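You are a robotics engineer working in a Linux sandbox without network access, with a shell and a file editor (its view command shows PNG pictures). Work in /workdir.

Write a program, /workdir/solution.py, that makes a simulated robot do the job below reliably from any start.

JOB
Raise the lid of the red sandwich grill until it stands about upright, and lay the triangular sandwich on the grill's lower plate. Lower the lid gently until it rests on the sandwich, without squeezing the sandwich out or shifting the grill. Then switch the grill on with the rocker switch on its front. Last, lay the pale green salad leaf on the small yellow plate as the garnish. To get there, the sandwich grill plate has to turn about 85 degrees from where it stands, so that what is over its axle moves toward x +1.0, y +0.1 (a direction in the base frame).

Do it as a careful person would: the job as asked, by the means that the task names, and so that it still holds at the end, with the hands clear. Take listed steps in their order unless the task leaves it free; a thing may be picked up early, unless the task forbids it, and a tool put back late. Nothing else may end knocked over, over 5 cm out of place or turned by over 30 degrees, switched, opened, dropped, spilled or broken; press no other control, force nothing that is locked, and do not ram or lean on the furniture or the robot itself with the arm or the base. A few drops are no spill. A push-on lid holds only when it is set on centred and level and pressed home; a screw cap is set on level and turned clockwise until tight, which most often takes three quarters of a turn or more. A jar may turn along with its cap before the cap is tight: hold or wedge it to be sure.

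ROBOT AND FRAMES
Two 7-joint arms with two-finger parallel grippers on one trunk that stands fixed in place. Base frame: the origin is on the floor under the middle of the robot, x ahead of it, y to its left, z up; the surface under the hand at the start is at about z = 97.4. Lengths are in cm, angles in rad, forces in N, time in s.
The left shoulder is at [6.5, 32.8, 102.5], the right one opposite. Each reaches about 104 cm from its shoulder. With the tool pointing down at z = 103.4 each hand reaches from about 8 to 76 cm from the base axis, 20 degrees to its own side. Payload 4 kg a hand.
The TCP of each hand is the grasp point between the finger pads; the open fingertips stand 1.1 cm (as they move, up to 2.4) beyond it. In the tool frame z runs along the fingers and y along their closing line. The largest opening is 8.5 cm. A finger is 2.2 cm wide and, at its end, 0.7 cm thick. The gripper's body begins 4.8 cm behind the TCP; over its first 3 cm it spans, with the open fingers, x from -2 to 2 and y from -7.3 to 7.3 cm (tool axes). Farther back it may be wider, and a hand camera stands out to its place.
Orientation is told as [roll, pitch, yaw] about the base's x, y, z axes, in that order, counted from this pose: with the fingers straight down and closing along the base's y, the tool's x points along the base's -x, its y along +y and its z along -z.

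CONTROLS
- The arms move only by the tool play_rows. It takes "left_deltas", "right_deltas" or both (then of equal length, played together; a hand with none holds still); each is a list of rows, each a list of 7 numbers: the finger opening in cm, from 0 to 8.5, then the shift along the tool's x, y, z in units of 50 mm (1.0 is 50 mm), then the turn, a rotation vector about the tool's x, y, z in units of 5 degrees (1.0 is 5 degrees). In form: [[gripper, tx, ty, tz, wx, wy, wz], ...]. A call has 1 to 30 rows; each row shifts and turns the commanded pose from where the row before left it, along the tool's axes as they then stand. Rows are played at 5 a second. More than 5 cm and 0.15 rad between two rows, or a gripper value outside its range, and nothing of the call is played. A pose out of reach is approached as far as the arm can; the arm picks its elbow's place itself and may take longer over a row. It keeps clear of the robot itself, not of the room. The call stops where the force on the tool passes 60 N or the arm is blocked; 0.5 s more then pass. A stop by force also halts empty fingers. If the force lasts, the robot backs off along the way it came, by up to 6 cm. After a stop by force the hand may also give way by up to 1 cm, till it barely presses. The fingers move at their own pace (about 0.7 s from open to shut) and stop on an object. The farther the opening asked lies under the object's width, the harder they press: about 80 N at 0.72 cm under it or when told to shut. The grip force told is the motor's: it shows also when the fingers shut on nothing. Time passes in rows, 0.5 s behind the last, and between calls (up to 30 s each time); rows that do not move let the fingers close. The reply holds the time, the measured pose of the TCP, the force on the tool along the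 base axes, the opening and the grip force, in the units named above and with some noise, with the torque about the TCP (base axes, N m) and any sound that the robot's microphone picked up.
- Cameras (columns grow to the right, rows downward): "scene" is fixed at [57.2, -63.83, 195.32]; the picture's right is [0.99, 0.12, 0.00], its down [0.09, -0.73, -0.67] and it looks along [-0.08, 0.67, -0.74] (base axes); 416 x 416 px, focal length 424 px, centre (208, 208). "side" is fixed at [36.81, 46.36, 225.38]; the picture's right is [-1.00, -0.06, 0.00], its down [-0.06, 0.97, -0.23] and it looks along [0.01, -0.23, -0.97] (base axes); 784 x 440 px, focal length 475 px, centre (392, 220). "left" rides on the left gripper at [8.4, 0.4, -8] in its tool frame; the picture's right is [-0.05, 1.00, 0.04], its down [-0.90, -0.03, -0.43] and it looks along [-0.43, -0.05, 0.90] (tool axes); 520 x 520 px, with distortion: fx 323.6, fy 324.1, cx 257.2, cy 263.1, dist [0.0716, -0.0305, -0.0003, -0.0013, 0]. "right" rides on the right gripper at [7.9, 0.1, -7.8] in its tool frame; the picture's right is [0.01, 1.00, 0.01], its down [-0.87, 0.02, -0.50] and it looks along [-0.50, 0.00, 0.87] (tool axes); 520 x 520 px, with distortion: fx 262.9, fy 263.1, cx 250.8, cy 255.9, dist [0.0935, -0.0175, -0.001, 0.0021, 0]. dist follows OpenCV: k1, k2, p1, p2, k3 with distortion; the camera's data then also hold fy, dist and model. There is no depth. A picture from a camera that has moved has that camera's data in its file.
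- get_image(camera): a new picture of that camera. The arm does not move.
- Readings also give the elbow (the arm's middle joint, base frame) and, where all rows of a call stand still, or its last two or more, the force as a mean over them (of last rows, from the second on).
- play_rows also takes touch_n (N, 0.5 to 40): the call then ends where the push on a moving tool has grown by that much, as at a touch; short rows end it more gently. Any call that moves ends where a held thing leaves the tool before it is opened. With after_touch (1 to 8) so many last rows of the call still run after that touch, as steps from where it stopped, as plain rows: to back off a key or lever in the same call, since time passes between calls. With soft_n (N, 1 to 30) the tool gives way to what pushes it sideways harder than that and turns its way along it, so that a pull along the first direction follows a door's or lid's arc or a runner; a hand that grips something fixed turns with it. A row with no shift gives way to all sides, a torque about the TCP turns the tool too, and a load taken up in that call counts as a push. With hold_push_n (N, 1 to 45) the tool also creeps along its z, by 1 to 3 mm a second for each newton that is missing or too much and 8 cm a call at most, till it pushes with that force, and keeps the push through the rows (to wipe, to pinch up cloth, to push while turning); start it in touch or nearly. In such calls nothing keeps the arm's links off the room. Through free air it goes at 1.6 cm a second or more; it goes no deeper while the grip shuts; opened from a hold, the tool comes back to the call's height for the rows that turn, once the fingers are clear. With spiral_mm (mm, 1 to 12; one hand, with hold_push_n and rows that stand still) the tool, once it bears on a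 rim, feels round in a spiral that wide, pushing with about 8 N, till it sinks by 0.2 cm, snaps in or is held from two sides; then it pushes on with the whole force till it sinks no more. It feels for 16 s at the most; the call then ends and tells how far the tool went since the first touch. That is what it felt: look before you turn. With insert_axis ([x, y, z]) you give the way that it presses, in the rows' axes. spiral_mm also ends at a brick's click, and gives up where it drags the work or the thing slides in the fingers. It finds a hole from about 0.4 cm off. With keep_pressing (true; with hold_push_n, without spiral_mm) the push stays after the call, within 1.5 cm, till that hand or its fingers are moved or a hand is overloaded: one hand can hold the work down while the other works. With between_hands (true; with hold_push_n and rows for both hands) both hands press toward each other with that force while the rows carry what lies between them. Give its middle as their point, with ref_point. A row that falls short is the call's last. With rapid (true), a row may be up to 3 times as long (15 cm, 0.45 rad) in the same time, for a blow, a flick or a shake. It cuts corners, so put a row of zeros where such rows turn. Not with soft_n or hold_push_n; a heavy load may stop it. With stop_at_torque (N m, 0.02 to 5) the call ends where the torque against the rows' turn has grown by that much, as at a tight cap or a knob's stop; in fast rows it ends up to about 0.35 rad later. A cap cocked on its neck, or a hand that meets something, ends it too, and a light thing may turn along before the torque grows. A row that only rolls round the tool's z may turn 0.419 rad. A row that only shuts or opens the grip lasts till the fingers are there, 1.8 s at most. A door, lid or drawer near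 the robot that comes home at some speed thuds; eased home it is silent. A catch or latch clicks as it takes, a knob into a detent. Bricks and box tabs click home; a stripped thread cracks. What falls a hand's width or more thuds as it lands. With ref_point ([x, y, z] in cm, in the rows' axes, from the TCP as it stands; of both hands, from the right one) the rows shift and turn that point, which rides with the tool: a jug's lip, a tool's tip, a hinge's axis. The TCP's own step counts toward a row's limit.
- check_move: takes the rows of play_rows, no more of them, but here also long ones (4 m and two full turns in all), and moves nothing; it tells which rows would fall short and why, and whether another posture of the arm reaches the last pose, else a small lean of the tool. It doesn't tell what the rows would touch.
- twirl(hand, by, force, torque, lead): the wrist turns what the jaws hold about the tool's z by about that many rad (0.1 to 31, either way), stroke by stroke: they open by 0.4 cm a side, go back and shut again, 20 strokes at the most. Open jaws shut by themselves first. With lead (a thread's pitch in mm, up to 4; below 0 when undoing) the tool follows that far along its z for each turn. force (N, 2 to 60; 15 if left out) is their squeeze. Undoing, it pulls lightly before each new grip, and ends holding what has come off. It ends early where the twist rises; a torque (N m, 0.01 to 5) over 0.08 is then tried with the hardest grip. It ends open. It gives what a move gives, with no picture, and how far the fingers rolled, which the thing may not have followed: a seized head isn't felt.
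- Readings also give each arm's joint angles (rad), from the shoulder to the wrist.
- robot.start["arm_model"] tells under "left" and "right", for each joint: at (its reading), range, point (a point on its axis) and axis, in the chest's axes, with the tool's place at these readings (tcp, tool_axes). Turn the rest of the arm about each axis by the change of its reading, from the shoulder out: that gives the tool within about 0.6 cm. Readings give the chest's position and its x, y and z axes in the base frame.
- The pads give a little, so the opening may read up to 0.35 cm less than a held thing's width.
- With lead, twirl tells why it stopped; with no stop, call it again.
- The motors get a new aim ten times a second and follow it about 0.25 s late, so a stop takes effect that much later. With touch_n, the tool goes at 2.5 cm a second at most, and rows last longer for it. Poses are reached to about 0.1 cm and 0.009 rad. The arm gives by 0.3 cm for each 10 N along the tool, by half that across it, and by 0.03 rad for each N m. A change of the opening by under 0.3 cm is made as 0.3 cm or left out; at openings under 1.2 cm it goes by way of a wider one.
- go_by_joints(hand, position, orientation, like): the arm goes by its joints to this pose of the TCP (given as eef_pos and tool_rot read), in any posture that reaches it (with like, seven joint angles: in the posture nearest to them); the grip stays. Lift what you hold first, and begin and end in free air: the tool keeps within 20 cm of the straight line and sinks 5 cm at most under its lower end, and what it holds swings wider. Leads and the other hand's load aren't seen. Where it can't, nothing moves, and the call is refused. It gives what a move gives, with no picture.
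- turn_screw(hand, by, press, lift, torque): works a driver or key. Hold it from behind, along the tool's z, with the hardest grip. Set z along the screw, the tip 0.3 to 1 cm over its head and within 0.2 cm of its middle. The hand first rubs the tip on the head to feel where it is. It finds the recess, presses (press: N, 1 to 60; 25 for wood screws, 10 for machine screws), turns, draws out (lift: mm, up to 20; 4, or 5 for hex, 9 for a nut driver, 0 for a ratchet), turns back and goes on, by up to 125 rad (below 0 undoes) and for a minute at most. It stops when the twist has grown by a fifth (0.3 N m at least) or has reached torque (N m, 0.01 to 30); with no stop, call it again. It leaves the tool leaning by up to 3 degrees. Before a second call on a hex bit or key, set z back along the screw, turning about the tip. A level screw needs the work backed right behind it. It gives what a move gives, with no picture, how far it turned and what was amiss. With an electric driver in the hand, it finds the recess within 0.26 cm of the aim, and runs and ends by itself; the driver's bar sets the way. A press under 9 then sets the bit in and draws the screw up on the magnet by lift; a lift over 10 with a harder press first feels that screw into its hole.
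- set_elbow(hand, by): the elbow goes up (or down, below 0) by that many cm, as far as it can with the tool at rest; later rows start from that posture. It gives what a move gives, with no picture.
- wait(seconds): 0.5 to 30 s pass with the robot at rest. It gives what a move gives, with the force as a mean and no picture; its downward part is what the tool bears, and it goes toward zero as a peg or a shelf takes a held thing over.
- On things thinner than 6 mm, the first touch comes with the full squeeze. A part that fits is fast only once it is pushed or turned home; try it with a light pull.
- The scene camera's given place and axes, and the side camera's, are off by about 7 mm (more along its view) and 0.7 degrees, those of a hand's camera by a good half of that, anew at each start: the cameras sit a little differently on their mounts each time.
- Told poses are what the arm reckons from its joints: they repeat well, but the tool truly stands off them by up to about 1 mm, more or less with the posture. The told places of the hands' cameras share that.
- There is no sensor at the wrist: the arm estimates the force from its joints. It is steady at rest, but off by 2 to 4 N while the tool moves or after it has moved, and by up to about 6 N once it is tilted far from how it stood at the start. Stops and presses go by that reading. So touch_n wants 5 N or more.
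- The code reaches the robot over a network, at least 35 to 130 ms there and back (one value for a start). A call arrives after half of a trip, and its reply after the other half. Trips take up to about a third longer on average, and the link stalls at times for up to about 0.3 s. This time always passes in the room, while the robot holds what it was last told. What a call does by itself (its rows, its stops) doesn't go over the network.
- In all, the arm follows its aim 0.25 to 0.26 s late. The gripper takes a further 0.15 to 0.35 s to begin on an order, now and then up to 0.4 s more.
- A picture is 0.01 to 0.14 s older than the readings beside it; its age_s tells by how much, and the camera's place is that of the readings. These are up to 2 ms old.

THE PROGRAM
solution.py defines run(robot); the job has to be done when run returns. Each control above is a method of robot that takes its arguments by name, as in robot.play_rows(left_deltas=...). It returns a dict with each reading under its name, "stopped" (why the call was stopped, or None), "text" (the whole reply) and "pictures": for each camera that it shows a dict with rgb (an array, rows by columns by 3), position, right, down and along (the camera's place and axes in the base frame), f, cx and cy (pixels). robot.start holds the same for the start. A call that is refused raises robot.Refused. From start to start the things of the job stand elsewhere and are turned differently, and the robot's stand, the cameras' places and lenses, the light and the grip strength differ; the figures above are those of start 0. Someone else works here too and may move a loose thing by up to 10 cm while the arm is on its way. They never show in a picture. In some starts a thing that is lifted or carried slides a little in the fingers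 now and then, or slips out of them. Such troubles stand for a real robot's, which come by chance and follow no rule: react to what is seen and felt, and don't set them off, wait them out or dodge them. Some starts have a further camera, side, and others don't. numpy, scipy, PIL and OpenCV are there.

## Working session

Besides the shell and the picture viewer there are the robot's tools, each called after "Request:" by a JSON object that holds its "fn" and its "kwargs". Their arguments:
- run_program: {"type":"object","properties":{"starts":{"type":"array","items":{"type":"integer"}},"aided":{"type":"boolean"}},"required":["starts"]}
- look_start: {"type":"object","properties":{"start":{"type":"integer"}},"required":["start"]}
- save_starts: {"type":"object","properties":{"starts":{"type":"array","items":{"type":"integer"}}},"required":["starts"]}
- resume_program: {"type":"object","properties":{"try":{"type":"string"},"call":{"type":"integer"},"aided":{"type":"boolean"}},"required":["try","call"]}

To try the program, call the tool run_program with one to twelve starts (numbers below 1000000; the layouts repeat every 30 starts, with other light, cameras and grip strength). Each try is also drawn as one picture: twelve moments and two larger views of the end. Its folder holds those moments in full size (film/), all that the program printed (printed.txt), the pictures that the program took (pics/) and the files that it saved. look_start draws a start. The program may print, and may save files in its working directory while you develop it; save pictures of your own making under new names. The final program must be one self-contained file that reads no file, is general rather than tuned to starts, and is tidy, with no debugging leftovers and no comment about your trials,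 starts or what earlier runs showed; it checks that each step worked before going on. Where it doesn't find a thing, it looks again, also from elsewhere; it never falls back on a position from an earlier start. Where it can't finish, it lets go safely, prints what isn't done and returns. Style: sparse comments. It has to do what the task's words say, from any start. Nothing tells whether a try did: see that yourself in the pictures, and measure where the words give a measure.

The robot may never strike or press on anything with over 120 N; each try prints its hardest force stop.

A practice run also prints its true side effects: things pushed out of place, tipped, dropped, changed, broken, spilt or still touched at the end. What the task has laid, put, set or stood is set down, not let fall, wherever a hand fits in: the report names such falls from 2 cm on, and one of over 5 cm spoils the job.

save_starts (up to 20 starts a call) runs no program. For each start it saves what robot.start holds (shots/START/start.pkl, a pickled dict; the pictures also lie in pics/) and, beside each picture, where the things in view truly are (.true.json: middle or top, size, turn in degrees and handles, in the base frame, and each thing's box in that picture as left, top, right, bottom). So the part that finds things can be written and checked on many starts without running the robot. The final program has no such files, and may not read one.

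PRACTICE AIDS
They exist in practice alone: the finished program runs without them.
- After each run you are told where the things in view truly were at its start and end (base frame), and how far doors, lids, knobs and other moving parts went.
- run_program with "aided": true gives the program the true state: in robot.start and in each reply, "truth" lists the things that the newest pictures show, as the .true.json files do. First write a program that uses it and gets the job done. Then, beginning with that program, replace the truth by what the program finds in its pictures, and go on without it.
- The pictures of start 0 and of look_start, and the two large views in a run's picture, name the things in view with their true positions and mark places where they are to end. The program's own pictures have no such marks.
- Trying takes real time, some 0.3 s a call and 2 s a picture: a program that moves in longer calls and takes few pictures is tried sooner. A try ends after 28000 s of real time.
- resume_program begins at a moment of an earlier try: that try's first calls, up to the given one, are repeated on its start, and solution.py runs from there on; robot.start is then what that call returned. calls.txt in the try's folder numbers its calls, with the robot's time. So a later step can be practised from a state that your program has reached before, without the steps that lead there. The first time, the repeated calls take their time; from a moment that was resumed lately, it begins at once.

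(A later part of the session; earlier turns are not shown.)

```bash
cd /workdir; cat src/c_things.py src/d_room.py src/e_arm.py
```

```text
# ---------------------------------------------------------------- the things

def placed(pose, points):
    """Model points at a pose (x, y, z of the foot, yaw, size)."""
    return pose[:3] + np.asarray(points, float) @ rz(pose[3]).T * pose[4]


def local(pose, points):
    return (np.asarray(points, float) - pose[:3]) @ rz(pose[3]) / pose[4]


def prism(plan, lo, hi):
    return np.vstack([plan + UP * lo, plan + UP * hi])


# The grill's own frame: origin under its middle, x toward the hinge. Its pose ends with the lid's angle.
HINGE = np.array([12.55, 0, 7.6])
BAR = np.array([-19.58, 0, 9.1])
BAR_WIDTH = 2.3
BAR_ANGLE = bearing([HINGE[0] - BAR[0], BAR[2] - HINGE[2]])
HOT_PLATE = np.array([-3, 0, 6.3])
ROCKER = np.array([-14.5, -11.75, 3.0])
LAMP = np.array([-14.1, -9.3, 3.0])
LID_STOP = 100
LID = rounded_box([-13.95, -16, 7.95], [10.27, 16, 12.82], 2.1)
BODY = rounded_box([-14.05, -16.05, 0.97], [11, 16.05, 5.15], np.array([1.72, 1.72, 2.07]))
HANDLE_LINE = BAR + [[5.5, -11.2, 0], [1.2, -11.2, 0], [0, -9.8, 0], [0, 9.8, 0], [1.2, 11.2, 0], [5.5, 11.2, 0]]
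HANDLE = [swept(HANDLE_LINE[i:i + 2], 1.25) for i in range(5)]


def with_lid(points, angle):
    return HINGE + (np.asarray(points, float) - HINGE) @ ry(angle).T


def lid_parts(pose):
    return [placed(pose, with_lid(part, pose[5])) for part in (LID, *HANDLE)]


def grill_shape(pose):
    """The grill's red parts, and the black ones that hide some of their outline. The open lid shows no red."""
    if pose[5] > 45:
        return [placed(pose, BODY)], [placed(pose, box([6, -16, 4], [14, 16, 8]))]
    lid, *handle = lid_parts(pose)
    return [lid, placed(pose, BODY)], handle


def red_pixels(view):
    r, g, b = np.moveaxis(cv2.GaussianBlur(view.rgb, (0, 0), 1.5), 2, 0)
    return (r > 55) & (r > 1.8 * np.maximum(g, b)) & (np.abs(g - b) < 0.27 * r) & view.free()


def lid_is_down(view, pose):
    top = view.cover([placed(pose, box([-11, -13, 12.8], [7, 13, 12.8]))]) & view.free()
    return red_pixels(view)[top].sum() > 0.35 * top.sum()


def red_blob(view):
    """The largest patch of saturated red, as a mask."""
    red = cv2.morphologyEx(red_pixels(view).astype(np.uint8), cv2.MORPH_OPEN, disc(3))
    count, labels = cv2.connectedComponents(cv2.morphologyEx(red, cv2.MORPH_CLOSE, disc(4)))
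    weight = np.bincount(labels.ravel(), view.redness().ravel() ** 2, count)
    weight[0] = 0
    blob = labels == weight.argmax()
    return blob if weight.any() and blob.sum() > 2500 else None


def rough_grill(views):
    """A first pose for the shut grill, from the red patches in views from different places."""
    seen = [(v, b) for v, b in ((v, red_blob(v)) for v in views) if b is not None]
    if len(seen) < 2:
        return None
    rays = [v.rays(np.argwhere(b).mean(0)[::-1])[0] for v, b in seen]
    across = [np.eye(3) - np.outer(d, d) for d in rays]
    middle = np.linalg.lstsq(sum(across), sum(a @ v.place for a, (v, _) in zip(across, seen)), rcond=None)[0]
    gains = [((b * 2.0 - 1) * v.free())[::4, ::4] for v, b in seen]
    block = box(LID.min(0) + 0.6, LID.max(0) - 0.6)

    def loss(pose):
        total = 0
        for (view, _), gain in zip(seen, gains):
            hull = cv2.convexHull(np.round(view.pixels(placed(pose, block)) * 4).astype(np.int32))
            total -= np.sum(gain * cv2.fillConvexPoly(np.zeros(gain.shape, np.uint8), hull, 255, cv2.LINE_AA, 4))
        return total

    first = np.r_[middle + [2, 0, -11], 0, 0.95]
    simplex = np.vstack([first, first + np.diag([3, 3, 3, 10, 0.08])])
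    return np.r_[minimize(loss, first, method='Nelder-Mead', options={'initial_simplex': simplex, 'maxfev': 350}).x, 0]


# A loose thing: its convex model, the picture feature it stands out in, the height of its outline,
# the turns to try, and the share of its outline that has to match.
Kind = collections.namedtuple('Kind', 'name points feature level turns match', defaults=[0.65])


def leaf_points():
    y = np.array([-5.85, -3.5, -1, 1.5, 3.5, 5, 6.7])
    half = np.array([1.33, 1.93, 2.35, 2.38, 1.97, 1.41, 0.05])
    z = np.interp(y, [-6, 0, 6], [0.55, 1.6, 0.6])
    return np.vstack([np.c_[half, y, z], np.c_[-half, y, z], [[0, -4, 0.3], [0, 3, 0.3]]])


def sandwich_points():
    corners = [(-6.95, -3.27, 0.63), (6.95, -3.27, 0.63), (0, 2.03, 1.9)]
    return prism(np.vstack([[x, y, 0] + ring(24) * r for x, y, r in corners]), 0.15, 4.55)


SANDWICH = Kind('sandwich', sandwich_points(), View.brightness, 3.2, range(0, 360, 12))
LEAF = Kind('leaf', leaf_points(), View.brightness, 1.1, range(0, 360, 12))
LEAF_ON_PLATE = LEAF._replace(feature=View.paleness, match=0.78)
PLATE = Kind('plate', prism(ring(72) * 9.2, 1.5, 1.7), View.yellowness, 1.7, [0], 0.6)
SANDWICH_WIDTH, LEAF_WIDTH, LEAF_FOLDED, PLATE_FLOOR = 7.75, 4.7, 0.77, 0.75
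CELL = 0.35


def candidates(view, kind, centre, span, size, hidden, allowed):
    """Likely poses of a thing on the level surface round `centre`, best first."""
    axis = np.arange(-span, span + CELL, CELL)
    grid = np.stack(np.meshgrid(axis, axis, [kind.level * size], indexing='ij'), -1)[:, :, 0] + centre
    uv = view.pixels(grid.reshape(-1, 3)).reshape(len(axis), len(axis), 2)
    valid = sample(view.free() & ~hidden, uv) > 0.99
    top = sample(cv2.GaussianBlur(kind.feature(view), (0, 0), 1), uv) * valid
    width = np.ptp(kind.points[:, :2], axis=0).min() * size
    ground = cv2.morphologyEx(np.where(valid, top, 255).astype(np.float32), cv2.MORPH_OPEN,
                              np.ones((int(1.5 * width / CELL) | 1,) * 2, np.uint8))
    signed = (np.clip((top - ground - 35) / 20, -1, 1) * valid).astype(np.float32)
    half = int(np.linalg.norm(kind.points[:, :2], axis=1).max() * size / CELL) + 8
    scores = []
    for turn in kind.turns:
        plan = (kind.points @ rz(turn).T * size)[:, 1::-1] / CELL + half
        body = cv2.fillConvexPoly(np.zeros((2 * half + 1,) * 2, np.uint8), cv2.convexHull(np.round(plan).astype(np.int32)), 1)
        inside, rim = cv2.erode(body, disc(1)), cv2.dilate(body, disc(6)) - cv2.dilate(body, disc(1))
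        kernel = (inside / inside.sum() - rim / rim.sum()).astype(np.float32) / 2
        scores.append(cv2.filter2D(signed, -1, kernel, borderType=cv2.BORDER_CONSTANT))
    best, turns = np.max(scores, 0) * allowed(grid), np.argmax(scores, 0)
    for _ in range(7 if kind is LEAF_ON_PLATE else 4):
        i, j = np.unravel_index(best.argmax(), best.shape)
        if best[i, j] < 0.35:
            return
        yield np.r_[grid[i, j, :2], centre[2], kind.turns[turns[i, j]], size]
        cv2.circle(best, (int(j), int(i)), int(width / CELL), -1, -1)


def green_tipped(view, pose):
    uv = view.pixels(placed(pose, [[x, y, 0.8] for x in (-0.6, 0, 0.6) for y in (3.5, 4.3, 5)]))
    seen = sample(view.free(), uv) > 0.99
    r, g, b = (sample(view.rgb[..., c], uv)[seen].sum() for c in range(3))
    return not seen.any() or (g > 0.72 * r and g >= b)


def spot(view, kind, centre, span, size, screens, allowed, expected):
    """The thing's best pose in one view, among those that `allowed` accepts, or None."""
    def shape(pose):
        return [placed(pose, kind.points)], screens

    guesses = list(candidates(view, kind, centre, span, size, view.cover(screens, 3), allowed))
    if expected is not None and allowed(expected[:3]):
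        guesses.append(np.r_[expected[:2], centre[2], expected[3], size])
    is_leaf = kind.name == LEAF.name
    best, best_score = None, 0.3 if kind is PLATE else 0.5
    for guess, flip in itertools.product(guesses, (0, 180) if is_leaf else (0,)):
        pose, match, visible = fit_outline([view], kind.feature, shape, guess + [0, 0, 0, flip, 0],
                                           [1.5, 1.5, 0.01, 12, 0.05], (14, 7, 4))
        likely = match > kind.match and abs(pose[4] / size - 1) < 0.13 and (not is_leaf or green_tipped(view, pose))
        if likely and match * visible > best_score:
            best, best_score = pose, match * visible
    return best


# ---------------------------------------------------------------- clearance

class Solid:
    """A convex obstacle, given by model points at a pose."""

    def __init__(self, pose, points, tilt=0):
        self.normals = BALL @ (rz(pose[3]) @ ry(tilt)).T
        self.offsets = (placed(pose, points) @ self.normals.T).max(0)

    def distance(self, points):
        return (points @ self.normals.T - self.offsets).max(1)


# What stands round the grill, in the grill's frame.
COUNTER_EDGE = -40
OVEN = box([-11.5, 29.8, 0], [22, 80, 26.8])
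COOKER = prism(ring(16) * 13 + [-0.3, -40.6, 0], 0, 26.5)
NEIGHBOURS = [
    OVEN, COOKER,
    box([-14.7, 31.5, 2], [-11, 36.5, 23]),      # oven dials
    box([-16, 40, 20], [-11, 80, 26]),           # oven handle
    box([-3.5, -30, 14], [3, -24.4, 18.5]),      # cooker handle
    box([-14.8, -43, 3], [-12, -38, 8]),         # cooker dial
    box([-38, -70, 0], [-18, -43, 9.5]),         # cups
    box([-38, 50, 0], [-14, 75, 5.5]),           # bread
    box([-5.5, -90, 50], [25, 24, 120]),         # wall cupboard
    box([-10.5, -90, 57], [25, 24, 120]),        # its handles
    box([23, -90, 0], [40, 90, 120]),            # wall
]


def grill_solids(pose):
    angle = pose[5]
    lid = [LID, box([-13.5, -14.5, 6.2], [12, 14.5, 9]), *HANDLE]
    return ([Solid(pose, BODY), Solid(pose, box([-13.4, -14.5, 5], [14, 14.5, 6.3]))]
            + [Solid(pose, with_lid(part, angle), angle) for part in lid])


SHUT_TIPS = box([-1, -0.6, 2.3], [1, 0.6, 2.3])
TIP_EDGE = np.array([1, 0, 2.3])


def finger_balls(opening):
    """Balls (x, y, z, radius) in the tool frame that fill the finger pads."""
    y, tip = opening / 2 + 0.35, tip_reach(opening)
    return np.array([(x, s * y, tip - z, 0.5) for x in (-0.6, 0.6) for s in (-1, 1) for z in (0.5, 2.3)])


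def hand_balls(opening):
    """The same for the finger links, the gripper's body, the cameras and the wrist."""
    half, tip = opening / 2, tip_reach(opening)
    balls = [(0, 0, -9.6, 3.9), (0, 0, -13, 4), (0, 0, -18, 4.4), (0, 0, -24, 4.8), (0, 0, -31, 6),
             (8.9, 0, -9.2, 2.9), (5.5, 0, -11.5, 1.6), (6.3, 0, -15.7, 2.3)]
    for s in (-1, 1):
        balls += [(0, s * (half + 1.7), tip - 4.6, 1.7), (0, s * 4.3, -9.3, 2), (6.3, s * 3.6, -15.7, 2.3),
                  (-4.6, s * 0.8, -8.7, 2.3)] + [(x, s * (4.9 + half / 5), -6.6, 1.6) for x in (-0.8, 0.8)]
    return np.array(balls)


def gaps(poses, balls, solids, floor=-np.inf):
    """For each tool pose, the least gap between the balls and the solids or the floor."""
    points = np.concatenate([p + balls[:, :3] @ R.T for p, R in poses])
    distance = np.min([points[:, 2] - floor] + [s.distance(points) for s in solids], 0)
    return (distance.reshape(len(poses), -1) - balls[:, 3]).min(1)


def tightness(gap):
    """A cost that is 0 from 3 cm of room on and rises ever faster below."""
    return np.maximum(3 - gap, 0) ** 2 / 3


# ---------------------------------------------------------------- the arms

UPPER_ARM, FOREARM, HAND_LENGTH = 42.1, 31.4, 31.0
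EASY_POSTURE = [0.0, 0.0, 0.0, 1.6, 0.0, 1.2, 0.0]


class Arm:
    """One arm. A pose is (position, tool axes); `goal` is the commanded pose, from which rows count."""

    def __init__(self, robot, hand):
        self.robot, self.hand = robot, hand
        self.side = 1 if hand == 'left' else -1
        self.shoulder = np.array([6.5, 32.8 * self.side, 102.5])
        self.opening = OPEN
        self.mount = np.zeros(6)
        self.read(robot.start)
        self.goal = self.p, self.R
        picture = robot.start['pictures'][hand]
        self.eye = (np.array(picture['position']) - self.p) @ self.R
        self.gaze = np.array(picture['along']) @ self.R

    def read(self, reply):
        self.text, self.stopped = reply['text'], reply['stopped']
        self.p = np.array(reply[self.hand + '_eef_pos'])
        self.R = Rot.from_euler('xyz', reply[self.hand + '_tool_rot']).as_matrix() @ DOWN
        self.force = np.array(reply[self.hand + '_force'])
        self.width = reply[self.hand + '_width']
        self.squeeze = reply[self.hand + '_gripper_force']
        self.joints = np.array(reply[self.hand + '_joint angles'])

    def distance(self, points):
        """As for a Solid: the hand is an obstacle to the other one."""
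        balls = np.vstack([hand_balls(self.width), finger_balls(self.width)])
        return (cdist(points, self.p + balls[:, :3] @ self.R.T) - balls[:, 3]).min(1) - 1

    def twist(self, p, R):
        """The tool's turn about its own axis, counted so that it never wraps inside the wrist's range."""
        heading = bearing(p - self.shoulder)
        return heading + (bearing((between(R[:, 2], -UP) @ R @ DOWN)[:, 0]) - heading) % 360

    def strain(self, p, R, straight_wrist=False):
        """0 for an easy pose; about 1 where the arm comes to one of its limits or to the trunk."""
        wrist = p - HAND_LENGTH * R[:, 2] - self.shoulder
        reach = norm(wrist)
        lift = np.arccos(np.clip((UPPER_ARM ** 2 + reach ** 2 - FOREARM ** 2) / (2 * UPPER_ARM * reach), -1, 1))
        elbow = rz(bearing(wrist)) @ ry(-np.degrees(np.arcsin(wrist[2] / reach) + lift))[:, 0] * UPPER_ARM
        across = np.cross(R[:, 2], wrist - elbow)
        bend = bearing([(wrist - elbow) @ R[:, 2], norm(across)])
        roll = max(abs(bearing([across @ R[:, 1], across @ R[:, 0]])), abs(self.twist(p, R) - bearing(p - self.shoulder) - 180))
        limits = [0, (reach - 67) / 4, (38 - reach) / 10, (bend - 100) / 15, (26 - norm((wrist + self.shoulder)[:2])) / 12]
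        return max(limits + ([] if straight_wrist else [(35 - bend) / 30, (roll - 110) / 45, (roll - 150) / 5]))

    def line(self, start, end, step=4.0, turn=7.5):
        """Poses from after `start` up to `end`, at most `step` cm and `turn` degrees apart."""
        (p0, R0), (p1, R1) = start, end
        swing = Rot.from_matrix(between(R0[:, 2], R1[:, 2])).as_rotvec()
        t0, t1 = self.twist(p0, R0), self.twist(p1, R1)
        if abs(t1 - t0) > 330:
            t1 = t0 + wrap(t1 - t0)
        count = int(max(norm(p1 - p0) / step, (abs(t1 - t0) + 1.2 * np.degrees(norm(swing))) / turn)) + 1
        return [(p0 + (p1 - p0) * s, between(-UP, Rot.from_rotvec(swing * s).apply(R0[:, 2])) @ rz(t0 + (t1 - t0) * s) @ DOWN)
                for s in np.arange(1, count + 1) / count]

    def path(self, stops, **pace):
        return [pose for a, b in zip([self.goal, *stops], stops) for pose in self.line(a, b, **pace)]

    def rows(self, poses, openings=None):
        openings = [self.opening] * len(poses) if openings is None else openings
        return [[float(opening), *((p1 - p0) @ R0 / 5).tolist(), *(Rot.from_matrix(R0.T @ R1).as_rotvec(degrees=True) / 5).tolist()]
                for (p0, R0), (p1, R1), opening in zip([self.goal, *poses], poses, openings)]

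    def play(self, poses, openings=None, **options):
        """Plays one row a pose; tells whether the last one was reached."""
        rows = self.rows(poses, openings)
        self.opening = rows[-1][0]
        for i in range(0, len(rows), 30):
            self.read(self.robot.play_rows(**{self.hand + '_deltas': rows[i:i + 30]}, **options))
            if self.stopped or 'out of reach' in self.text or norm(self.p - poses[:i + 30][-1][0]) > 2:
                self.goal = self.p, self.R
                return False
        self.goal = poses[-1]
        return True

    def go(self, *stops, step=4.0, turn=7.5, **options):
        return self.play(self.path(stops, step=step, turn=turn), **options)

    def nudge(self, shift):
        return self.go((self.goal[0] + shift, self.goal[1]))

    def lift(self, pose, step):
        """Goes on even where the robot stops because a lightly held thing seems to have left the fingers."""
        return any(self.go(pose, step=step) for _ in range(3))

    def settle(self, pose):
        """In free air: takes out what is left between the measured pose and this one."""
        self.goal = self.p, self.R
        return self.go(pose, step=2)

    def grip(self, opening, rows=1, **options):
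        for _ in range(3):
            if self.play([self.goal] * rows, [opening] * rows, **options):
                return

    def swing_to(self, pose):
        p, R = pose
        try:
            self.read(self.robot.go_by_joints(hand=self.hand, position=p.tolist(), like=EASY_POSTURE,
                                              orientation=Rot.from_matrix(R @ DOWN).as_euler('xyz').tolist()))
        except self.robot.Refused:
            return False
        self.goal = self.p, self.R
        return norm(self.p - p) < 2

    def viewpoint(self, eye, target, twist):
        """The tool pose that has the camera at `eye`, looking at `target`."""
        R = rz(twist) @ DOWN
        R = between(R @ self.gaze, np.subtract(target, eye)) @ R
        return np.array(eye, float) - R @ self.eye, R

    def view(self):
        reply = self.robot.get_image(camera=self.hand)
        return View(reply['pictures'][self.hand], self.p, self.R, self.width, self.mount)
```

```bash
cd /workdir; sed -n 1,380p src/f_job.py
```

```text
# ---------------------------------------------------------------- finding and getting about

class Kitchen:
    """What is known of the workplace, and moves and looks that use it."""

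    def __init__(self, robot):
        self.left, self.right = Arm(robot, 'left'), Arm(robot, 'right')
        self.grill = self.site = None
        self.things = {}

    @property
    def inward(self):
        return rz(self.grill[3])[:, 0]

    def fixtures(self):
        return [Solid(self.site, points) for points in NEIGHBOURS]

    def loose(self, without=None):
        return [Solid(self.things[kind.name], kind.points) for kind in (SANDWICH, LEAF, PLATE)
                if kind.name in self.things and kind is not without]

    def solids(self, without=None):
        return self.fixtures() + grill_solids(self.grill) + self.loose(without)

    def room(self, poses, opening, solids, load=()):
        return np.minimum(gaps(poses, hand_balls(opening), solids, self.site[2]),
                          gaps(poses, np.vstack([finger_balls(opening), *load]), solids) + 1)

    def travel(self, arm, goal, holding=None, load=(), **pace):
        """Moves through free air to a pose, on a way that keeps clear of everything known."""
        start = arm.goal = arm.p, arm.R
        stops = [goal]
        if self.grill is not None:
            other = self.right if arm is self.left else self.left
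            solids, out = [*self.solids(holding), other], -self.inward
            detours = [[], [3 * UP], [9 * UP], [7 * out], [7 * out + UP, 8 * out + 12 * UP], [16 * out], [22 * out]]
            least = np.inf
            for a, b in itertools.product(detours, repeat=2):
                way = [(start[0] + d, start[1]) for d in a] + [(goal[0] + d, goal[1]) for d in b[::-1]] + [goal]
                length = sum(norm(q[0] - p[0]) for p, q in zip([start, *way], way)) / 40
                if length < least:
                    poses = arm.path(way, step=3, turn=15)
                    tight = tightness(self.room(poses, arm.opening, solids, load))
                    cost = length + tight.max() + tight.sum() / 5 + 2 * max(arm.strain(*pose) for pose in poses) ** 2
                    if holding:
                        cost += max(0, COUNTER_EDGE + 6 - min(local(self.site, p)[0] for p, _ in way))
                    if cost < least:
                        stops, least = way, cost
        if arm.go(*stops, **pace):
            return norm(arm.p - goal[0]) < 0.3 or arm.settle(goal)
        return False

    def rest_pose(self, arm):
        return np.array([38, 30.0 * arm.side, 122]), aim(0, 25, 170)

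    def ease(self, arm):
        """Swings the arm, in free air, into a posture that is far from its joints' limits."""
        return any(arm.swing_to((self.rest_pose(arm)[0] + [dx, 0, 0], aim(0, 25, spin)))
                   for dx, spin in ((0, 170), (1, 165), (5, 150), (5, 210), (8, 110)))

    def unwind(self, arm):
        self.travel(arm, self.rest_pose(arm))
        self.ease(arm)

    def reach(self, arm, goal):
        """Moves the empty hand to a pose, from another posture if need be."""
        if self.travel(arm, goal):
            return True
        self.unwind(arm)
        return self.travel(arm, goal)

    def freshen(self, arm):
        if np.abs(arm.joints[[0, 2, 4]]).max() > 1.7 or arm.joints[5] < 0:
            self.unwind(arm)

    def get_ready(self, arm):
        arm.play([(arm.p + dz * UP, arm.R) for dz in (4, 8)])
        if not self.ease(arm):
            raise Failed(f'the {arm.hand} arm cannot get into its working posture')

    def look(self, arm, eye, target, turn):
        """A view of a target from about `eye`, with the camera about `turn` degrees round from the hand's far side."""
        twist = bearing(eye - arm.shoulder) + 180 + turn
        shifts = [np.zeros(3)] if self.grill is None else [
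            dx * self.inward + dz * UP for dx in (0, -7, -14, 5, 10) for dz in (0, 6)]
        options = list(itertools.product(shifts, (0, -25, 25, -50, 50)))
        poses = [arm.viewpoint(eye + shift, target, twist + extra) for shift, extra in options]
        costs = np.array([norm(shift) / 20 + abs(extra) / 100 + 3 * arm.strain(*pose) ** 2
                          for (shift, extra), pose in zip(options, poses)])
        if self.grill is not None:
            costs += tightness(self.room(poses, arm.opening, self.solids()) - 2)
        self.reach(arm, poses[costs.argmin()])
        return arm.view()

    def look_at_grill(self, arm, eye, target, turn):
        return self.look(arm, placed(self.grill, eye), placed(self.grill, target), turn)

    def find_grill(self):
        """Finds the shut grill, and with it the counter's height and how the left camera sits."""
        arm, views = self.left, []
        sigma = [3, 3, 3, 8, 0.08, 0.01]
        for shift in np.array([[0, 0, 0], [-4, -10, 3], [-4, 18, 3]]):
            for eye, target, turn in (([42, 28, 131], [62, 15, 97], 78), ([44, 14, 136], [61, 12, 97], 25),
                                      ([42, -4, 131], [62, 11, 97], -50)):
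                views.append(self.look(arm, eye + shift, target + shift, turn))
            pose = rough_grill(views[-3:])
            if pose is None:
                continue
            pose, match, _ = fit_outline(views[-3:], View.redness, grill_shape, pose, sigma, (24, 12, 6, 4), True)
            if match < 0.6:
                continue
            self.grill = self.site = pose
            views += [self.look_at_grill(arm, [-42, -10, 27], [-8, -2, 4], -60),
                      self.look_at_grill(arm, [-38, -2, 36], [-22, 3, 0], -20)]
            pose, match, _ = fit_outline(views[-5:], View.redness, grill_shape, pose, sigma, (12, 6, 3), True)
            if match > 0.7:
                self.grill = self.site = pose
                for kind in (SANDWICH, LEAF):
                    self.detect(views[-1], kind)
                return
        raise Failed('the grill was not found')

    def refit_grill(self, view, search):
        """Updates the grill's place and its lid's angle from one view; tells whether they matched."""
        moves = itertools.product((0, -5, 5, -10, 10), (0, -5, 5, -10, 10), (0, -15, 15)) if search else [(0, 0, 0)]
        sigma = [4, 4, 0.01, 10, 1e-4, 4] if search else [0.5, 0.5, 0.01, 1, 1e-4, 4]
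        best, best_score = None, 0.0
        for dx, dy, turn in moves:
            place = self.grill[:5] + [dx, dy, 0, turn, 0]
            for angle in (0, 12, 24)[:2 if search else 3] if lid_is_down(view, place) else (LID_STOP,):
                pose, match, visible = fit_outline([view], View.redness, grill_shape, np.r_[place, angle], sigma,
                                                   (30, 16, 8, 4) if search else (16, 8, 4))
                if match > 0.68 and visible > 0.2 and match ** 3 * visible > best_score:
                    best, best_score = pose, match ** 3 * visible
        if best is None:
            return False
        doubt = 1 if view.mount.any() else 3
        if norm(best[:2] - self.grill[:2]) < 0.5 * doubt and abs(best[3] - self.grill[3]) < 1.3 * doubt:
            best[:5] = self.grill[:5]
        self.grill = best
        return True

    def check_grill(self, arm):
        """Looks where the grill stands and how far its lid is open; returns the view."""
        eyes = ([-38, -4, 34], [-36, 6, 38], [-38, -12, 30]) if arm is self.left else ([-34, -20, 34], [-30, -12, 38])
        for eye, turn in zip(eyes, (-50, 10, -70)):
            view = self.look_at_grill(arm, eye, [-7, 0, 5], turn)
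            if self.refit_grill(view, search=False) or self.refit_grill(view, search=True):
                return view
        raise Failed('the grill was not found again')

    def on_counter(self, points):
        x, y, _ = np.moveaxis(local(self.site, points), -1, 0)
        return (x > COUNTER_EDGE - 2) & (x < np.where(np.abs(y) < 29, 12, -11)) & ~self.on_grill(points, 0)

    def on_grill(self, points, margin=3):
        x, y, _ = np.moveaxis(local(self.grill, points), -1, 0)
        return (x > margin - 14) & (x < 10.5 - margin) & (np.abs(y) < 15 - margin)

    def on_plate(self, points, margin=-3):
        return np.linalg.norm(local(self.things[PLATE.name], points)[..., :2], axis=-1) < 9.2 - margin

    def detect(self, view, kind, near=None):
        """Searches one view for a thing, on each surface where it can lie, and notes what it finds."""
        size, z = self.site[4], self.site[2]
        surfaces = [(kind, placed(self.site, [-20, 0, 0]), 62, self.on_counter)]
        if kind is SANDWICH and self.grill[5] > 45:
            surfaces.insert(0, (kind, placed(self.grill, HOT_PLATE), 24, lambda points: self.on_grill(points, 0)))
        if kind is LEAF and PLATE.name in self.things:
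            surfaces.append((LEAF_ON_PLATE, placed(self.things[PLATE.name], PLATE_FLOOR * UP), 20, self.on_plate))
        for look, centre, span, allowed in surfaces:
            screens = [*lid_parts(self.grill), placed(self.site, OVEN), placed(self.site, COOKER)]
            if centre[2] < z + 3:
                screens.append(placed(self.grill, BODY))
            if near is not None:
                centre, span = np.r_[near[:2], centre[2]], 13
            pose = spot(view, look, centre, span, size, screens, allowed, self.things.get(kind.name))
            if pose is not None:
                self.things[kind.name] = pose
                return pose
        return None

    def find(self, arm, kind):
        """Looks where the thing was last seen, then along the whole counter."""
        along = {SANDWICH.name: (27, 5, 45, -15), LEAF.name: (-8, 12, -30, 28), PLATE.name: (-32, -12, -50)}[kind.name]
        spots = [placed(self.site, [-28, y, 0]) for y in along]
        if kind is SANDWICH:
            spots.append(placed(self.grill, [-12, 0, 3]))
        if kind.name in self.things:
            spots.insert(0, self.things[kind.name][:3])
        for (height, turn), point in itertools.product(((33, 0), (28, -60), (28, 60)), spots):
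            view = self.look(arm, point - 4 * self.inward + height * UP, point - 2 * self.inward, turn)
            pose = self.detect(view, kind)
            if pose is not None:
                return pose
        raise Failed(f'the {kind.name} was not found')


# ---------------------------------------------------------------- the job

# A hold on the handle: where along it, the hand's lean to the side, and its tilts with the lid down and up.
Hold = collections.namedtuple('Hold', 'along skew low high', defaults=[82])
Grasp = collections.namedtuple('Grasp', 'arm kind thing grip points release')


class Job(Kitchen):
    """The steps of the job. While a hand holds something, `let_go` is the safe way to be rid of it."""

    let_go = None

    def free_hands(self):
        if self.let_go:
            self.let_go()

    def on_bar(self, hold, angle, slack=0.0):
        """The tool pose that has the lid's handle between the pads, or on the lower one if they are `slack` apart."""
        tilt = np.interp(angle, [0, 45, 65, 85, 100], [hold.low, max(hold.low, 45), 62, hold.high - 4, hold.high])
        R = rz(self.grill[3]) @ ry(-tilt) @ rx(hold.skew) @ rz(90) @ DOWN
        bar = placed(self.grill, with_lid(BAR + [0, hold.along, 0], angle))
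        return bar + slack / 2 * R[:, 1] * np.sign(R[2, 1]) - PAD_MIDDLE * R[:, 2], R

    def choose_hold(self):
        solids = self.fixtures() + self.loose()

        def cost(hold):
            poses = [self.on_bar(hold, angle) for angle in (0, 20, 45, 65, 75, 85, 100)]
            return (4 * max(self.left.strain(*pose, straight_wrist=True) for pose in poses) ** 2
                    + tightness(self.room(poses, 4, solids).min())
                    + abs(hold.along) / 12 + abs(hold.skew) / 20 + abs(hold.low - 42) / 30 + abs(hold.high - 82) / 20)

        options = itertools.product((0, 3, 6, -3, -6), (0, -8, -16, 8), (42, 35, 28), (82, 86, 90))
        return min(itertools.starmap(Hold, options), key=cost)

    def take_bar(self, hold, angle):
        arm = self.left
        p, R = self.on_bar(hold, angle)
        way = [self.on_bar(hold, a) for a in (50, 65, 80) if angle > 90] + [(p - 5 * R[:, 2], R)]
        arm.grip(4.8)
        if self.reach(arm, way[0]) and arm.go(*way, step=2, turn=3) and arm.settle((p, R)):
            for under in (0.2, 0.55):
                arm.grip(BAR_WIDTH * self.grill[4] - under)
                if arm.squeeze > 9:
                    self.let_go = lambda: self.let_down(hold, 9.5)
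                    return True
        self.leave_bar(hold)
        return False

    def leave_bar(self, hold):
        arm = self.left
        self.let_go = None
        if arm.opening < 4.2:
            arm.grip(4.2)
        p, R = arm.goal
        arm.go((p - 6 * R[:, 2], R), *[self.on_bar(hold, a) for a in (80, 65, 50) if self.grill[5] > 90], step=2, turn=3)
        arm.grip(OPEN)

    def outward(self, angle):
        return -(rz(self.grill[3]) @ ry(angle + BAR_ANGLE))[:, 0]

    def swing(self, hold, end):
        """Carries the gripped handle along its arc; returns the angle reached.

        The handle rolls on the pad that presses harder. So on the way down the hand bears lightly toward the
        hinge. On the way up it first gives way, so as not to drag the grill, and then keeps to the arc.
        """
        arm, start = self.left, self.grill[5]
        give = (arm.p - self.on_bar(hold, start)[0]) @ self.outward(start) - 0.3 * (end < start)
        for angle in np.linspace(start, end, int(abs(end - start) / 7) + 2)[1:]:
            p, R = self.on_bar(hold, angle)
            if not arm.go((p + give * self.outward(angle), R), step=1.3, turn=3):
                break
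            push = arm.force @ self.outward(angle) - 1
            if end < start:
                push -= np.clip(push, 3, 9)
            elif angle > 30:
                give, push = 0.65 * give, push - np.clip(push, -5, 5)
            give += np.clip(push / 27, -0.45, 0.45)
        x, _, z = local(self.grill, arm.p + PAD_MIDDLE * arm.R[:, 2]) - HINGE
        self.grill = np.r_[self.grill[:5], bearing([-x, z]) - BAR_ANGLE]
        return self.grill[5]

    def let_down(self, hold, end):
        """Lowers the gripped lid. Once past its balance it only lies on the lower finger, so nothing presses on it."""
        arm = self.left
        for _ in range(3):
            if self.grill[5] > 71:
                self.swing(hold, 66)
        start, bar = self.grill[5], BAR_WIDTH * self.grill[4]
        arm.grip(bar + 0.3)
        offset = arm.p - self.on_bar(hold, start, 0.3)[0]
        slow = max(min(start, 48) - 20, end + 1)
        angles = np.r_[np.arange(start, slow, -2), np.arange(slow, end, -0.8), end]
        slacks = np.interp(angles, [slow, min(start, 48)], [3.4, 0.3])
        fades = np.interp(angles, [max(start - 16, slow), start], [0, 1])
        poses = [self.on_bar(hold, angle, slack) for angle, slack in zip(angles, slacks)]
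        poses = [(p + fade * offset, R) for (p, R), fade in zip(poses, fades)]
        for _ in range(3):
            at = int(np.argmin([norm(p - arm.p) for p, _ in poses]))
            if arm.go(poses[at], step=1) and arm.play(poses[at:], bar + slacks[at:]):
                break
        arm.go(self.on_bar(hold, end + 3), step=0.6)
        self.grill = np.r_[self.grill[:5], end + 3]
        self.leave_bar(hold)

    def raise_lid(self):
        for _ in range(3):
            hold = self.choose_hold()
            if self.take_bar(hold, self.grill[5] if self.grill[5] > 3 else 0):
                if self.swing(hold, LID_STOP - 3) > 90:
                    self.leave_bar(hold)
                else:
                    self.let_down(hold, -2)
            self.check_grill(self.left)
            if self.grill[5] > 85:
                return
            self.unwind(self.left)
        raise Failed('the lid does not stay open')

    def lower_lid(self):
        for short in (0, 4, 8, 0):
            self.freshen(self.left)
            self.grill = np.r_[self.grill[:5], LID_STOP - short]
            hold = self.choose_hold()
            if self.take_bar(hold, self.grill[5]):
                self.let_down(hold, 9.5)
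            self.check_grill(self.left)
            if self.grill[5] < 4:
                raise Failed('the lid has shut with no sandwich under it')
            if self.grill[5] < 30:
                return
        raise Failed('the lid did not come down')

    def plan_grip(self, arm, kind, closing, opening, shut, most_lean, set_down):
        """The grip and the pose before it that suit picking up and setting down best, and the room that they leave."""
        thing, solids = self.things[kind.name], self.solids(kind)
        tips = box([-1.1, -shut / 2 - 0.7, tip_reach(shut)], [1.1, shut / 2 + 0.7, tip_reach(shut)])
        clear = max(np.ptp(kind.points[:, 2]) + 1.2, 3)
        options = []
        for flip, lean in itertools.product((0, 180), range(-most_lean, most_lean + 1, 10)):
            R = rz(thing[3] + closing - 90 + flip) @ ry(lean) @ DOWN
            p = thing[:3] + (0.4 - (tips @ R[2]).min()) * UP
            befores = [p + clear * R[:, 2] / R[2, 2], p + clear * UP]
            rooms = self.room([(q, R) for q in (p, *befores)], opening, solids)
            room = min(rooms[0], rooms[1:].max())
            cost = 2 * tightness(room) + 4 * arm.strain(p, R) ** 2 + ((lean - 4) / most_lean) ** 2
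            options.append((cost + 5 * (room < 0.3), ((p, R), (befores[rooms[1:].argmax()], R), room)))
        best, least = None, np.inf
        for cost, plan in sorted(options, key=lambda option: option[0]):
            if cost < least:
                p, R = plan[0]
                cost += self.plan_set_down(arm, R, set_down + (p[2] - thing[2]) * UP, opening, solids)[0]
                if cost < least:
                    best, least = plan, cost
        return best

    def plan_set_down(self, arm, R, p, opening, solids):
        turns = np.arange(-180, 180, 15)
        poses = [(p, rz(turn) @ R) for turn in turns]
        room = np.minimum(self.room([(p + 3 * UP, Q) for _, Q in poses], opening, solids), gaps(poses, hand_balls(opening), solids))
        costs = tightness(room - 1) + [4 * arm.strain(*pose) ** 2 + abs(arm.twist(*pose) - arm.twist(p, R)) / 400 for pose in poses]
        return costs.min(), poses[costs.argmin()]

    def pick(self, arm, kind, closing, opening, shut, most_lean, set_down):
        """Grips a thing across its middle and lifts it; returns the Grasp, or None."""
        arm.grip(opening)
        for _ in range(6):
            planned = self.things[kind.name]
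            grip, before, room = self.plan_grip(arm, kind, closing, opening, shut, most_lean, set_down)
            if kind is LEAF and room < 0.3:
                self.draw_out_leaf()
                return None
            if room < -1:
                raise Failed(f'there is no room to grip the {kind.name}')
            if not self.reach(arm, before):
                return None
            thing = self.detect(arm.view(), kind, near=planned)
            if thing is None:
                thing = self.find(arm, kind)
                if norm(thing[:3] - planned[:3]) > 1 or not self.reach(arm, before):
                    continue
```

```bash
cd /workdir; sed -n 381,900p src/f_job.py
```

```text
            turn = wrap(thing[3] - planned[3]) if kind is SANDWICH else wrap(2 * (thing[3] - planned[3])) / 2
            if norm(thing[:3] - planned[:3]) > 0.8 or abs(turn) > 8:
                continue
            grip, before = ((thing[:3] + rz(turn) @ (p - planned[:3]), rz(turn) @ R) for p, R in (grip, before))
            if not (arm.settle(before) and arm.go(grip, step=1.2)):
                arm.go(before, step=2)
                return None
            if kind is LEAF:
                self.pinch_leaf(thing)
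                shift = arm.goal[0] - grip[0]
                thing, grip, before = thing + [*shift[:2], 0, 0, 0], arm.goal, (before[0] + shift, before[1])
            else:
                arm.grip(shut)
            grasp = Grasp(arm, kind, thing, grip, (placed(thing, kind.points) - grip[0]) @ grip[1], min(opening, shut + 2))
            self.let_go = lambda: self.put_back(grasp)
            arm.lift(before, step=1)
            if self.holds(grasp, arm.view()):
                return grasp
            self.set_down(grasp, grasp.grip)
            return None
        return None

    def pinch_leaf(self, leaf):
        """Grips the leaf's edges with the fingertips right on the counter, and draws it in from the counter's edge.

        The leaf folds as it is squeezed and its rib bears on the counter, so the hand gives way.
        """
        arm, (p, R), width = self.right, self.right.goal, LEAF_WIDTH * leaf[4]
        stretch = (tip_reach(arm.opening) - tip_reach(0.93 * width)) * R[2, 2]
        arm.go((p - (0.6 + stretch) * UP, R), step=0.3)
        arm.go((np.r_[p[:2], arm.p[2] + stretch + 0.05], R))
        for share in (0.93, 0.85, LEAF_FOLDED):
            arm.grip(share * width, rows=3, soft_n=1)
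            arm.goal = arm.p, arm.R
        needed = max(0, COUNTER_EDGE + 7 - local(self.site, leaf[:3])[0])
        for shift in np.outer([1, 0.5] if needed else [], needed * self.inward):
            if self.room([(arm.p + shift, R)], width, self.solids(LEAF))[0] > 1:
                arm.lift((arm.p + shift + 0.2 * UP, R), step=0.8)
                break

    def holds(self, grasp, view):
        """Whether the thing is between the fingers: felt there or, since the leaf hardly resists, seen there."""
        arm = grasp.arm
        if grasp.kind is LEAF:
            image, expected = view.paleness(), view.cover([arm.p + grasp.points @ arm.R.T]) & view.free()
            if np.sum(image[expected] > 1.4 * np.percentile(image[view.free()], 20) + 10) > 0.6 * expected.sum():
                return True
        felt = arm.squeeze
        for _ in range(5):
            if felt < 1.5:
                arm.play([arm.goal])
                felt += arm.squeeze
        return felt >= 1.5

    def carry(self, grasp, goal):
        """Takes the held thing to a pose; returns the view from there, or None if it was lost on the way."""
        arm = grasp.arm
        corners = grasp.points[ConvexHull(grasp.points).vertices]
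        for _ in range(4):
            arrived = self.travel(arm, goal, grasp.kind, np.c_[corners, np.full(len(corners), 1.3)], step=2.5, turn=6)
            if not arrived:
                arm.nudge(2 * UP)
            view = arm.view()
            if not self.holds(grasp, view):
                self.open_hand(grasp)
                return None
            if arrived:
                return view
        self.put_back(grasp)
        return None

    def set_down(self, grasp, pose):
        arm = grasp.arm
        if not arm.go(pose, step=0.6) and arm.p[2] > pose[0][2] + 0.7:
            arm.go(pose, step=0.6)
        self.open_hand(grasp)

    def put_back(self, grasp):
        p, R = grasp.grip
        self.travel(grasp.arm, (p + 3 * UP, R), grasp.kind, step=2.5, turn=6)
        self.set_down(grasp, grasp.grip)

    def open_hand(self, grasp):
        arm, (p, R) = grasp.arm, grasp.grip
        turn = bearing((arm.R @ R.T)[:, 0])
        self.things[grasp.kind.name] = grasp.thing + [*(arm.p - p), turn, 0]
        self.let_go = None
        arm.grip(grasp.release)
        arm.go((arm.goal[0] + (np.ptp(grasp.kind.points[:, 2]) + 1) * arm.R[:, 2] / arm.R[2, 2], arm.goal[1]), step=1.5)

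    def lies_on_grill(self, sandwich):
        return self.on_grill(placed(sandwich, SANDWICH.points), 1).all()

    def load_sandwich(self):
        arm = self.left
        for _ in range(7):
            self.freshen(arm)
            sandwich = self.find(arm, SANDWICH)
            if self.lies_on_grill(sandwich):
                return
            target = placed(self.grill, HOT_PLATE)
            width = SANDWICH_WIDTH * (sandwich[4] + self.site[4]) / 2
            grasp = self.pick(arm, SANDWICH, 90, OPEN, width - 0.95, 40, target)
            if grasp:
                height = grasp.grip[0][2] - grasp.thing[2]
                p, R = self.plan_set_down(arm, grasp.grip[1], target + height * UP, OPEN, self.solids(SANDWICH))[1]
                if self.carry(grasp, (p + 3 * UP, R)):
                    self.set_down(grasp, (p, R))
                    sandwich = self.detect(self.check_grill(arm), SANDWICH)
                    if sandwich is not None and self.lies_on_grill(sandwich):
                        return
        raise Failed('the sandwich did not get onto the grill')

    def park_left(self):
        self.reach(self.left, (np.array([32.0, 50, 123]), aim(20, 20, 170)))

    def survey(self, sigma, calibrate=False):
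        """Fits the grill to three views of the right camera; returns the view of the counter before it."""
        views = [self.look_at_grill(self.right, [-34, -20, 34], [-7, 0, 5], -50),
                 self.look_at_grill(self.right, [-26, -6, 36], [-12, -2, 4], 40),
                 self.look_at_grill(self.right, [-30, -20, 36], [-24, -16, 0], -10)]
        for _ in range(2):
            pose, match, _ = fit_outline(views, View.redness, grill_shape, self.grill, sigma, (24, 14, 7, 3), calibrate)
            if match > 0.75:
                self.grill = pose
                break
            self.check_grill(self.right)
        return views[-1]

    def change_hands(self):
        """Parks the left hand and finds how the right camera sits, by the grill."""
        self.park_left()
        view = self.survey([0.1, 0.1, 0.05, 0.3, 1e-4, 1], calibrate=True)
        for kind in (PLATE, LEAF):
            self.detect(view, kind)

    def plan_press(self, height):
        """Poses that lay the shut fingertips' edge aslant over the rocker's lower lip, where it has most leverage.

        They lie farther off, on the counter and just before the lip. Also tells the room that they leave to the leaf.
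        """
        solids = self.solids(LEAF)
        leaf = [Solid(self.things[LEAF.name], LEAF.points)] if LEAF.name in self.things else []
        options = []
        for heading, tilt in itertools.product(range(40, 76, 5), range(45, 66, 5)):
            z = aim(self.grill[3] + heading, tilt, 0)[:, 2]
            y = np.cross(z, self.inward) / norm(np.cross(z, self.inward))
            R = np.c_[np.cross(y, z), y, z]
            p = placed(self.grill, ROCKER + [-1, 0, height]) - R @ TIP_EDGE
            lowest = p[2] + (SHUT_TIPS @ R[2]).min() - self.site[2]
            way = (p - 3 * z - 1.5 * self.inward + UP, R), (p - lowest * UP, R), (p, R)
            to_leaf = gaps(way, np.vstack([finger_balls(0), hand_balls(0)]), leaf).min()
            room = gaps([*way, (p + self.inward, R)], hand_balls(0), solids, self.site[2] - 0.5).min()
            cost = tightness(room) + tightness(max(3 * to_leaf, 0.6)) / 2 + 2 * self.right.strain(p, R) ** 2
            options.append((cost - 2 * abs(y[2]), way, to_leaf))
        return min(options, key=lambda option: option[0])[1:]

    def feel_counter(self, pose):
        """Corrects the counter's height by a touch; in this pose the fingertips should just be on it."""
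        arm, (p, R) = self.right, pose
        if arm.go((p + 0.8 * UP, R), step=1.2):
            arm.go((p - 1.3 * UP, R), step=0.075, touch_n=5)
            rise = np.eye(6)[2] * (arm.p[2] - p[2])
            if arm.stopped and norm(rise) < 0.7:
                self.grill, self.site = self.grill + rise, self.site + rise

    def press(self, braced):
        """Pushes the rocker's lower lip in, bit by bit, until it clicks or the grill begins to slide.

        The push slants down as far as the fingertips hold, which adds leverage and keeps the grill
        in place. If `braced`, the other hand pulls as hard on the handle, straight away from the hinge.
        """
        arm, other = self.right, self.left
        axes, outward = rz(self.grill[3]), self.outward(self.grill[5])
        start, rest = arm.goal[0], other.goal[0]
        most, play = (44, 0.9) if braced else (22, 0.2)
        arm.nudge(0.12 * self.inward)
        tare, other_tare, touch, peak = arm.force, other.force, 0, 0
        for _ in range(45):
            push, _, lift = (tare - arm.force) @ axes
            depth, aside, rise = (arm.p - start) @ axes
            peak = max(peak, push)
            if 'click' in arm.text or arm.stopped or push < 0.8 * peak - 2.5 or rise < -0.5 or touch > 1.3:
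                break
            if push < 2.5:
                touch, step = depth, [0.12, 0, 0]
            elif peak < most and depth < touch + play:
                slant = 0.55 + 2.5 * rise
                step = [0.12, -0.4 * aside, np.clip(-(lift + slant * (push + 2)) / 20, -0.1, 0.05)]
                if braced:
                    pull = (other_tare - other.force) @ outward
                    other.nudge(np.clip((push - pull) / 25, -0.1, 0.25) * outward)
            else:
                break
            arm.nudge(axes @ step)
            if 'click' in other.text:
                break
        clicked = 'click' in arm.text + other.text
        for share in (1 / 3, 1 / 2, 1) if braced else ():
            other.nudge(share * (rest - other.goal[0]))
            arm.nudge(share * (arm.p - arm.goal[0]))
        arm.go((arm.p - (arm.p - start) @ self.inward * self.inward, arm.goal[1]), step=0.7)
        return clicked

    def lamp_glow(self):
        """How white the lamp beside the rocker looks from the front."""
        view = self.look_at_grill(self.right, [-32, -22, 27], LAMP, -30)
        return view.rgb.min(2)[view.cover([placed(self.grill, LAMP + BALL * 0.8)])].max(initial=0)

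    def steady_grill(self):
        """Takes the resting lid's handle from above, over the switch; tells whether it has it."""
        solids = [*self.solids(), self.right]

        def cost(hold):
            pose = self.on_bar(hold, self.grill[5])
            room = gaps([pose], hand_balls(4.8), solids)[0]
            return 4 * self.left.strain(*pose) ** 2 + tightness(room) + hold.low / 30 + hold.along / 2

        options = itertools.product((-7.5, -5, -3), (-10, -20, -30, -40), (-16, 0, 16, 32))
        hold = min(itertools.starmap(Hold, options), key=cost)
        if self.take_bar(hold, self.grill[5]):
            self.let_go = lambda: self.leave_bar(hold)
        return self.let_go is not None

    def switch_on(self):
        arm = self.right
        self.change_hands()
        dark = self.lamp_glow()
        for height, firmly in ((-0.75, False), (-0.7, True), (-0.5, True), (-0.9, True)):
            if self.plan_press(height)[1] < 0.2:
                self.draw_out_leaf()
            far, grounded, (p, R) = self.plan_press(height)[0]
            arm.grip(0)
            if self.reach(arm, far):
                seen_level = self.site[2]
                self.feel_counter(grounded)
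                ready = arm.settle((p + (self.site[2] - seen_level) * UP, R))
                clicked = ready and self.press(braced=firmly and self.steady_grill())
                if firmly:
                    self.free_hands()
                    self.park_left()
                arm.go(far, step=1.5)
                glow = self.lamp_glow()
                if glow > dark + 70 or (clicked and glow > 140):
                    return
            self.survey([1, 1, 0.01, 3, 1e-4, 2])
        raise Failed("the grill's lamp did not come on")

    def draw_out_leaf(self):
        """Sets a fingertip into the leaf's hollow and slides it away from the grill."""
        arm, solids = self.right, self.solids(LEAF)
        leaf = self.find(arm, LEAF)
        options = []
        for heading, tilt, spin in itertools.product(range(-30, 61, 15), (25, 35, 45, 55), (90, 135, 180)):
            R = aim(self.grill[3] + heading, tilt, spin)
            corners = SHUT_TIPS @ R.T
            p = leaf[:3] + 0.45 * UP - corners[corners[:, 2] < corners[:, 2].min() + 0.01].mean(0)
            way = [(p - 3 * R[:, 2] + UP, R), (p + 1.5 * UP, R), (p, R), (p - 6 * self.inward, R)]
            room = self.room(way, 0, solids).min()
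            if room > 0:
                options.append((tightness(room) + 2 * max(arm.strain(*pose) for pose in way) ** 2 + tilt / 60, way))
        arm.grip(0)
        if options:
            far, *way = min(options, key=lambda option: option[0])[1]
            if self.reach(arm, far):
                arm.go(*way, step=0.6)
                arm.go((arm.goal[0] + 3 * UP, far[1]), step=1)
        self.find(arm, LEAF)

    def serve(self, grasp, confirm):
        """Takes the held leaf to the plate, wherever that stands by then, and lays it down.

        With `confirm`, the leaf is put back unless the plate is seen under it.
        """
        arm = grasp.arm
        height = grasp.grip[0][2] - grasp.thing[2]
        for _ in range(3):
            plate = self.things[PLATE.name]
            target = placed(plate, PLATE_FLOOR * UP) + height * UP
            p, R = self.plan_set_down(arm, arm.goal[1], target, grasp.release, self.solids(LEAF))[1]
            view = self.carry(grasp, (p + 3.2 * UP, R))
            if not view:
                return
            view.gripper.append(arm.p + grasp.points @ arm.R.T)
            now = self.detect(view, PLATE, near=plate)
            if now is None and confirm:
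                break
            if now is None or norm(now[:2] - plate[:2]) < 1:
                self.set_down(grasp, (p, R))
                return
        self.put_back(grasp)

    def garnish(self):
        arm = self.right
        self.reach(arm, (placed(self.site, [-31, -20, 20]), aim(15, 20, 180)))
        tried = []
        for _ in range(8):
            self.freshen(arm)
            arm.grip(max(arm.opening, 5))
            plate = self.find(arm, PLATE)
            leaf = self.find(arm, LEAF)
            if self.on_plate(leaf[:3], 6):
                return
            width = LEAF_WIDTH * leaf[4]
            grasp = self.pick(arm, LEAF, 0, width + 2, LEAF_FOLDED * width, 30, placed(plate, PLATE_FLOOR * UP))
            if grasp:
                self.serve(grasp, confirm=all(norm(plate[:2] - place) > 1 for place in tried))
                tried.append(plate[:2])
        raise Failed('the leaf did not get onto the plate')

    def withdraw(self):
        self.free_hands()
        for arm in (self.right, self.left):
            if self.grill is not None and norm(arm.p - self.rest_pose(arm)[0]) > 1:
                self.reach(arm, self.rest_pose(arm))


def run(robot):
    job = Job(robot)
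    steps = [('raising the lid', job.raise_lid), ('laying the sandwich on the grill', job.load_sandwich),
             ('lowering the lid', job.lower_lid), ('switching the grill on', job.switch_on),
             ('laying the leaf on the plate', job.garnish)]
    try:
        job.get_ready(job.right)
        job.get_ready(job.left)
        job.find_grill()
        while steps:
            steps[0][1]()
            steps.pop(0)
    except (Failed, robot.Refused) as reason:
        print(f'Stopped: {reason}. Not done: {", ".join(name for name, _ in steps)}.')
    job.withdraw()
```

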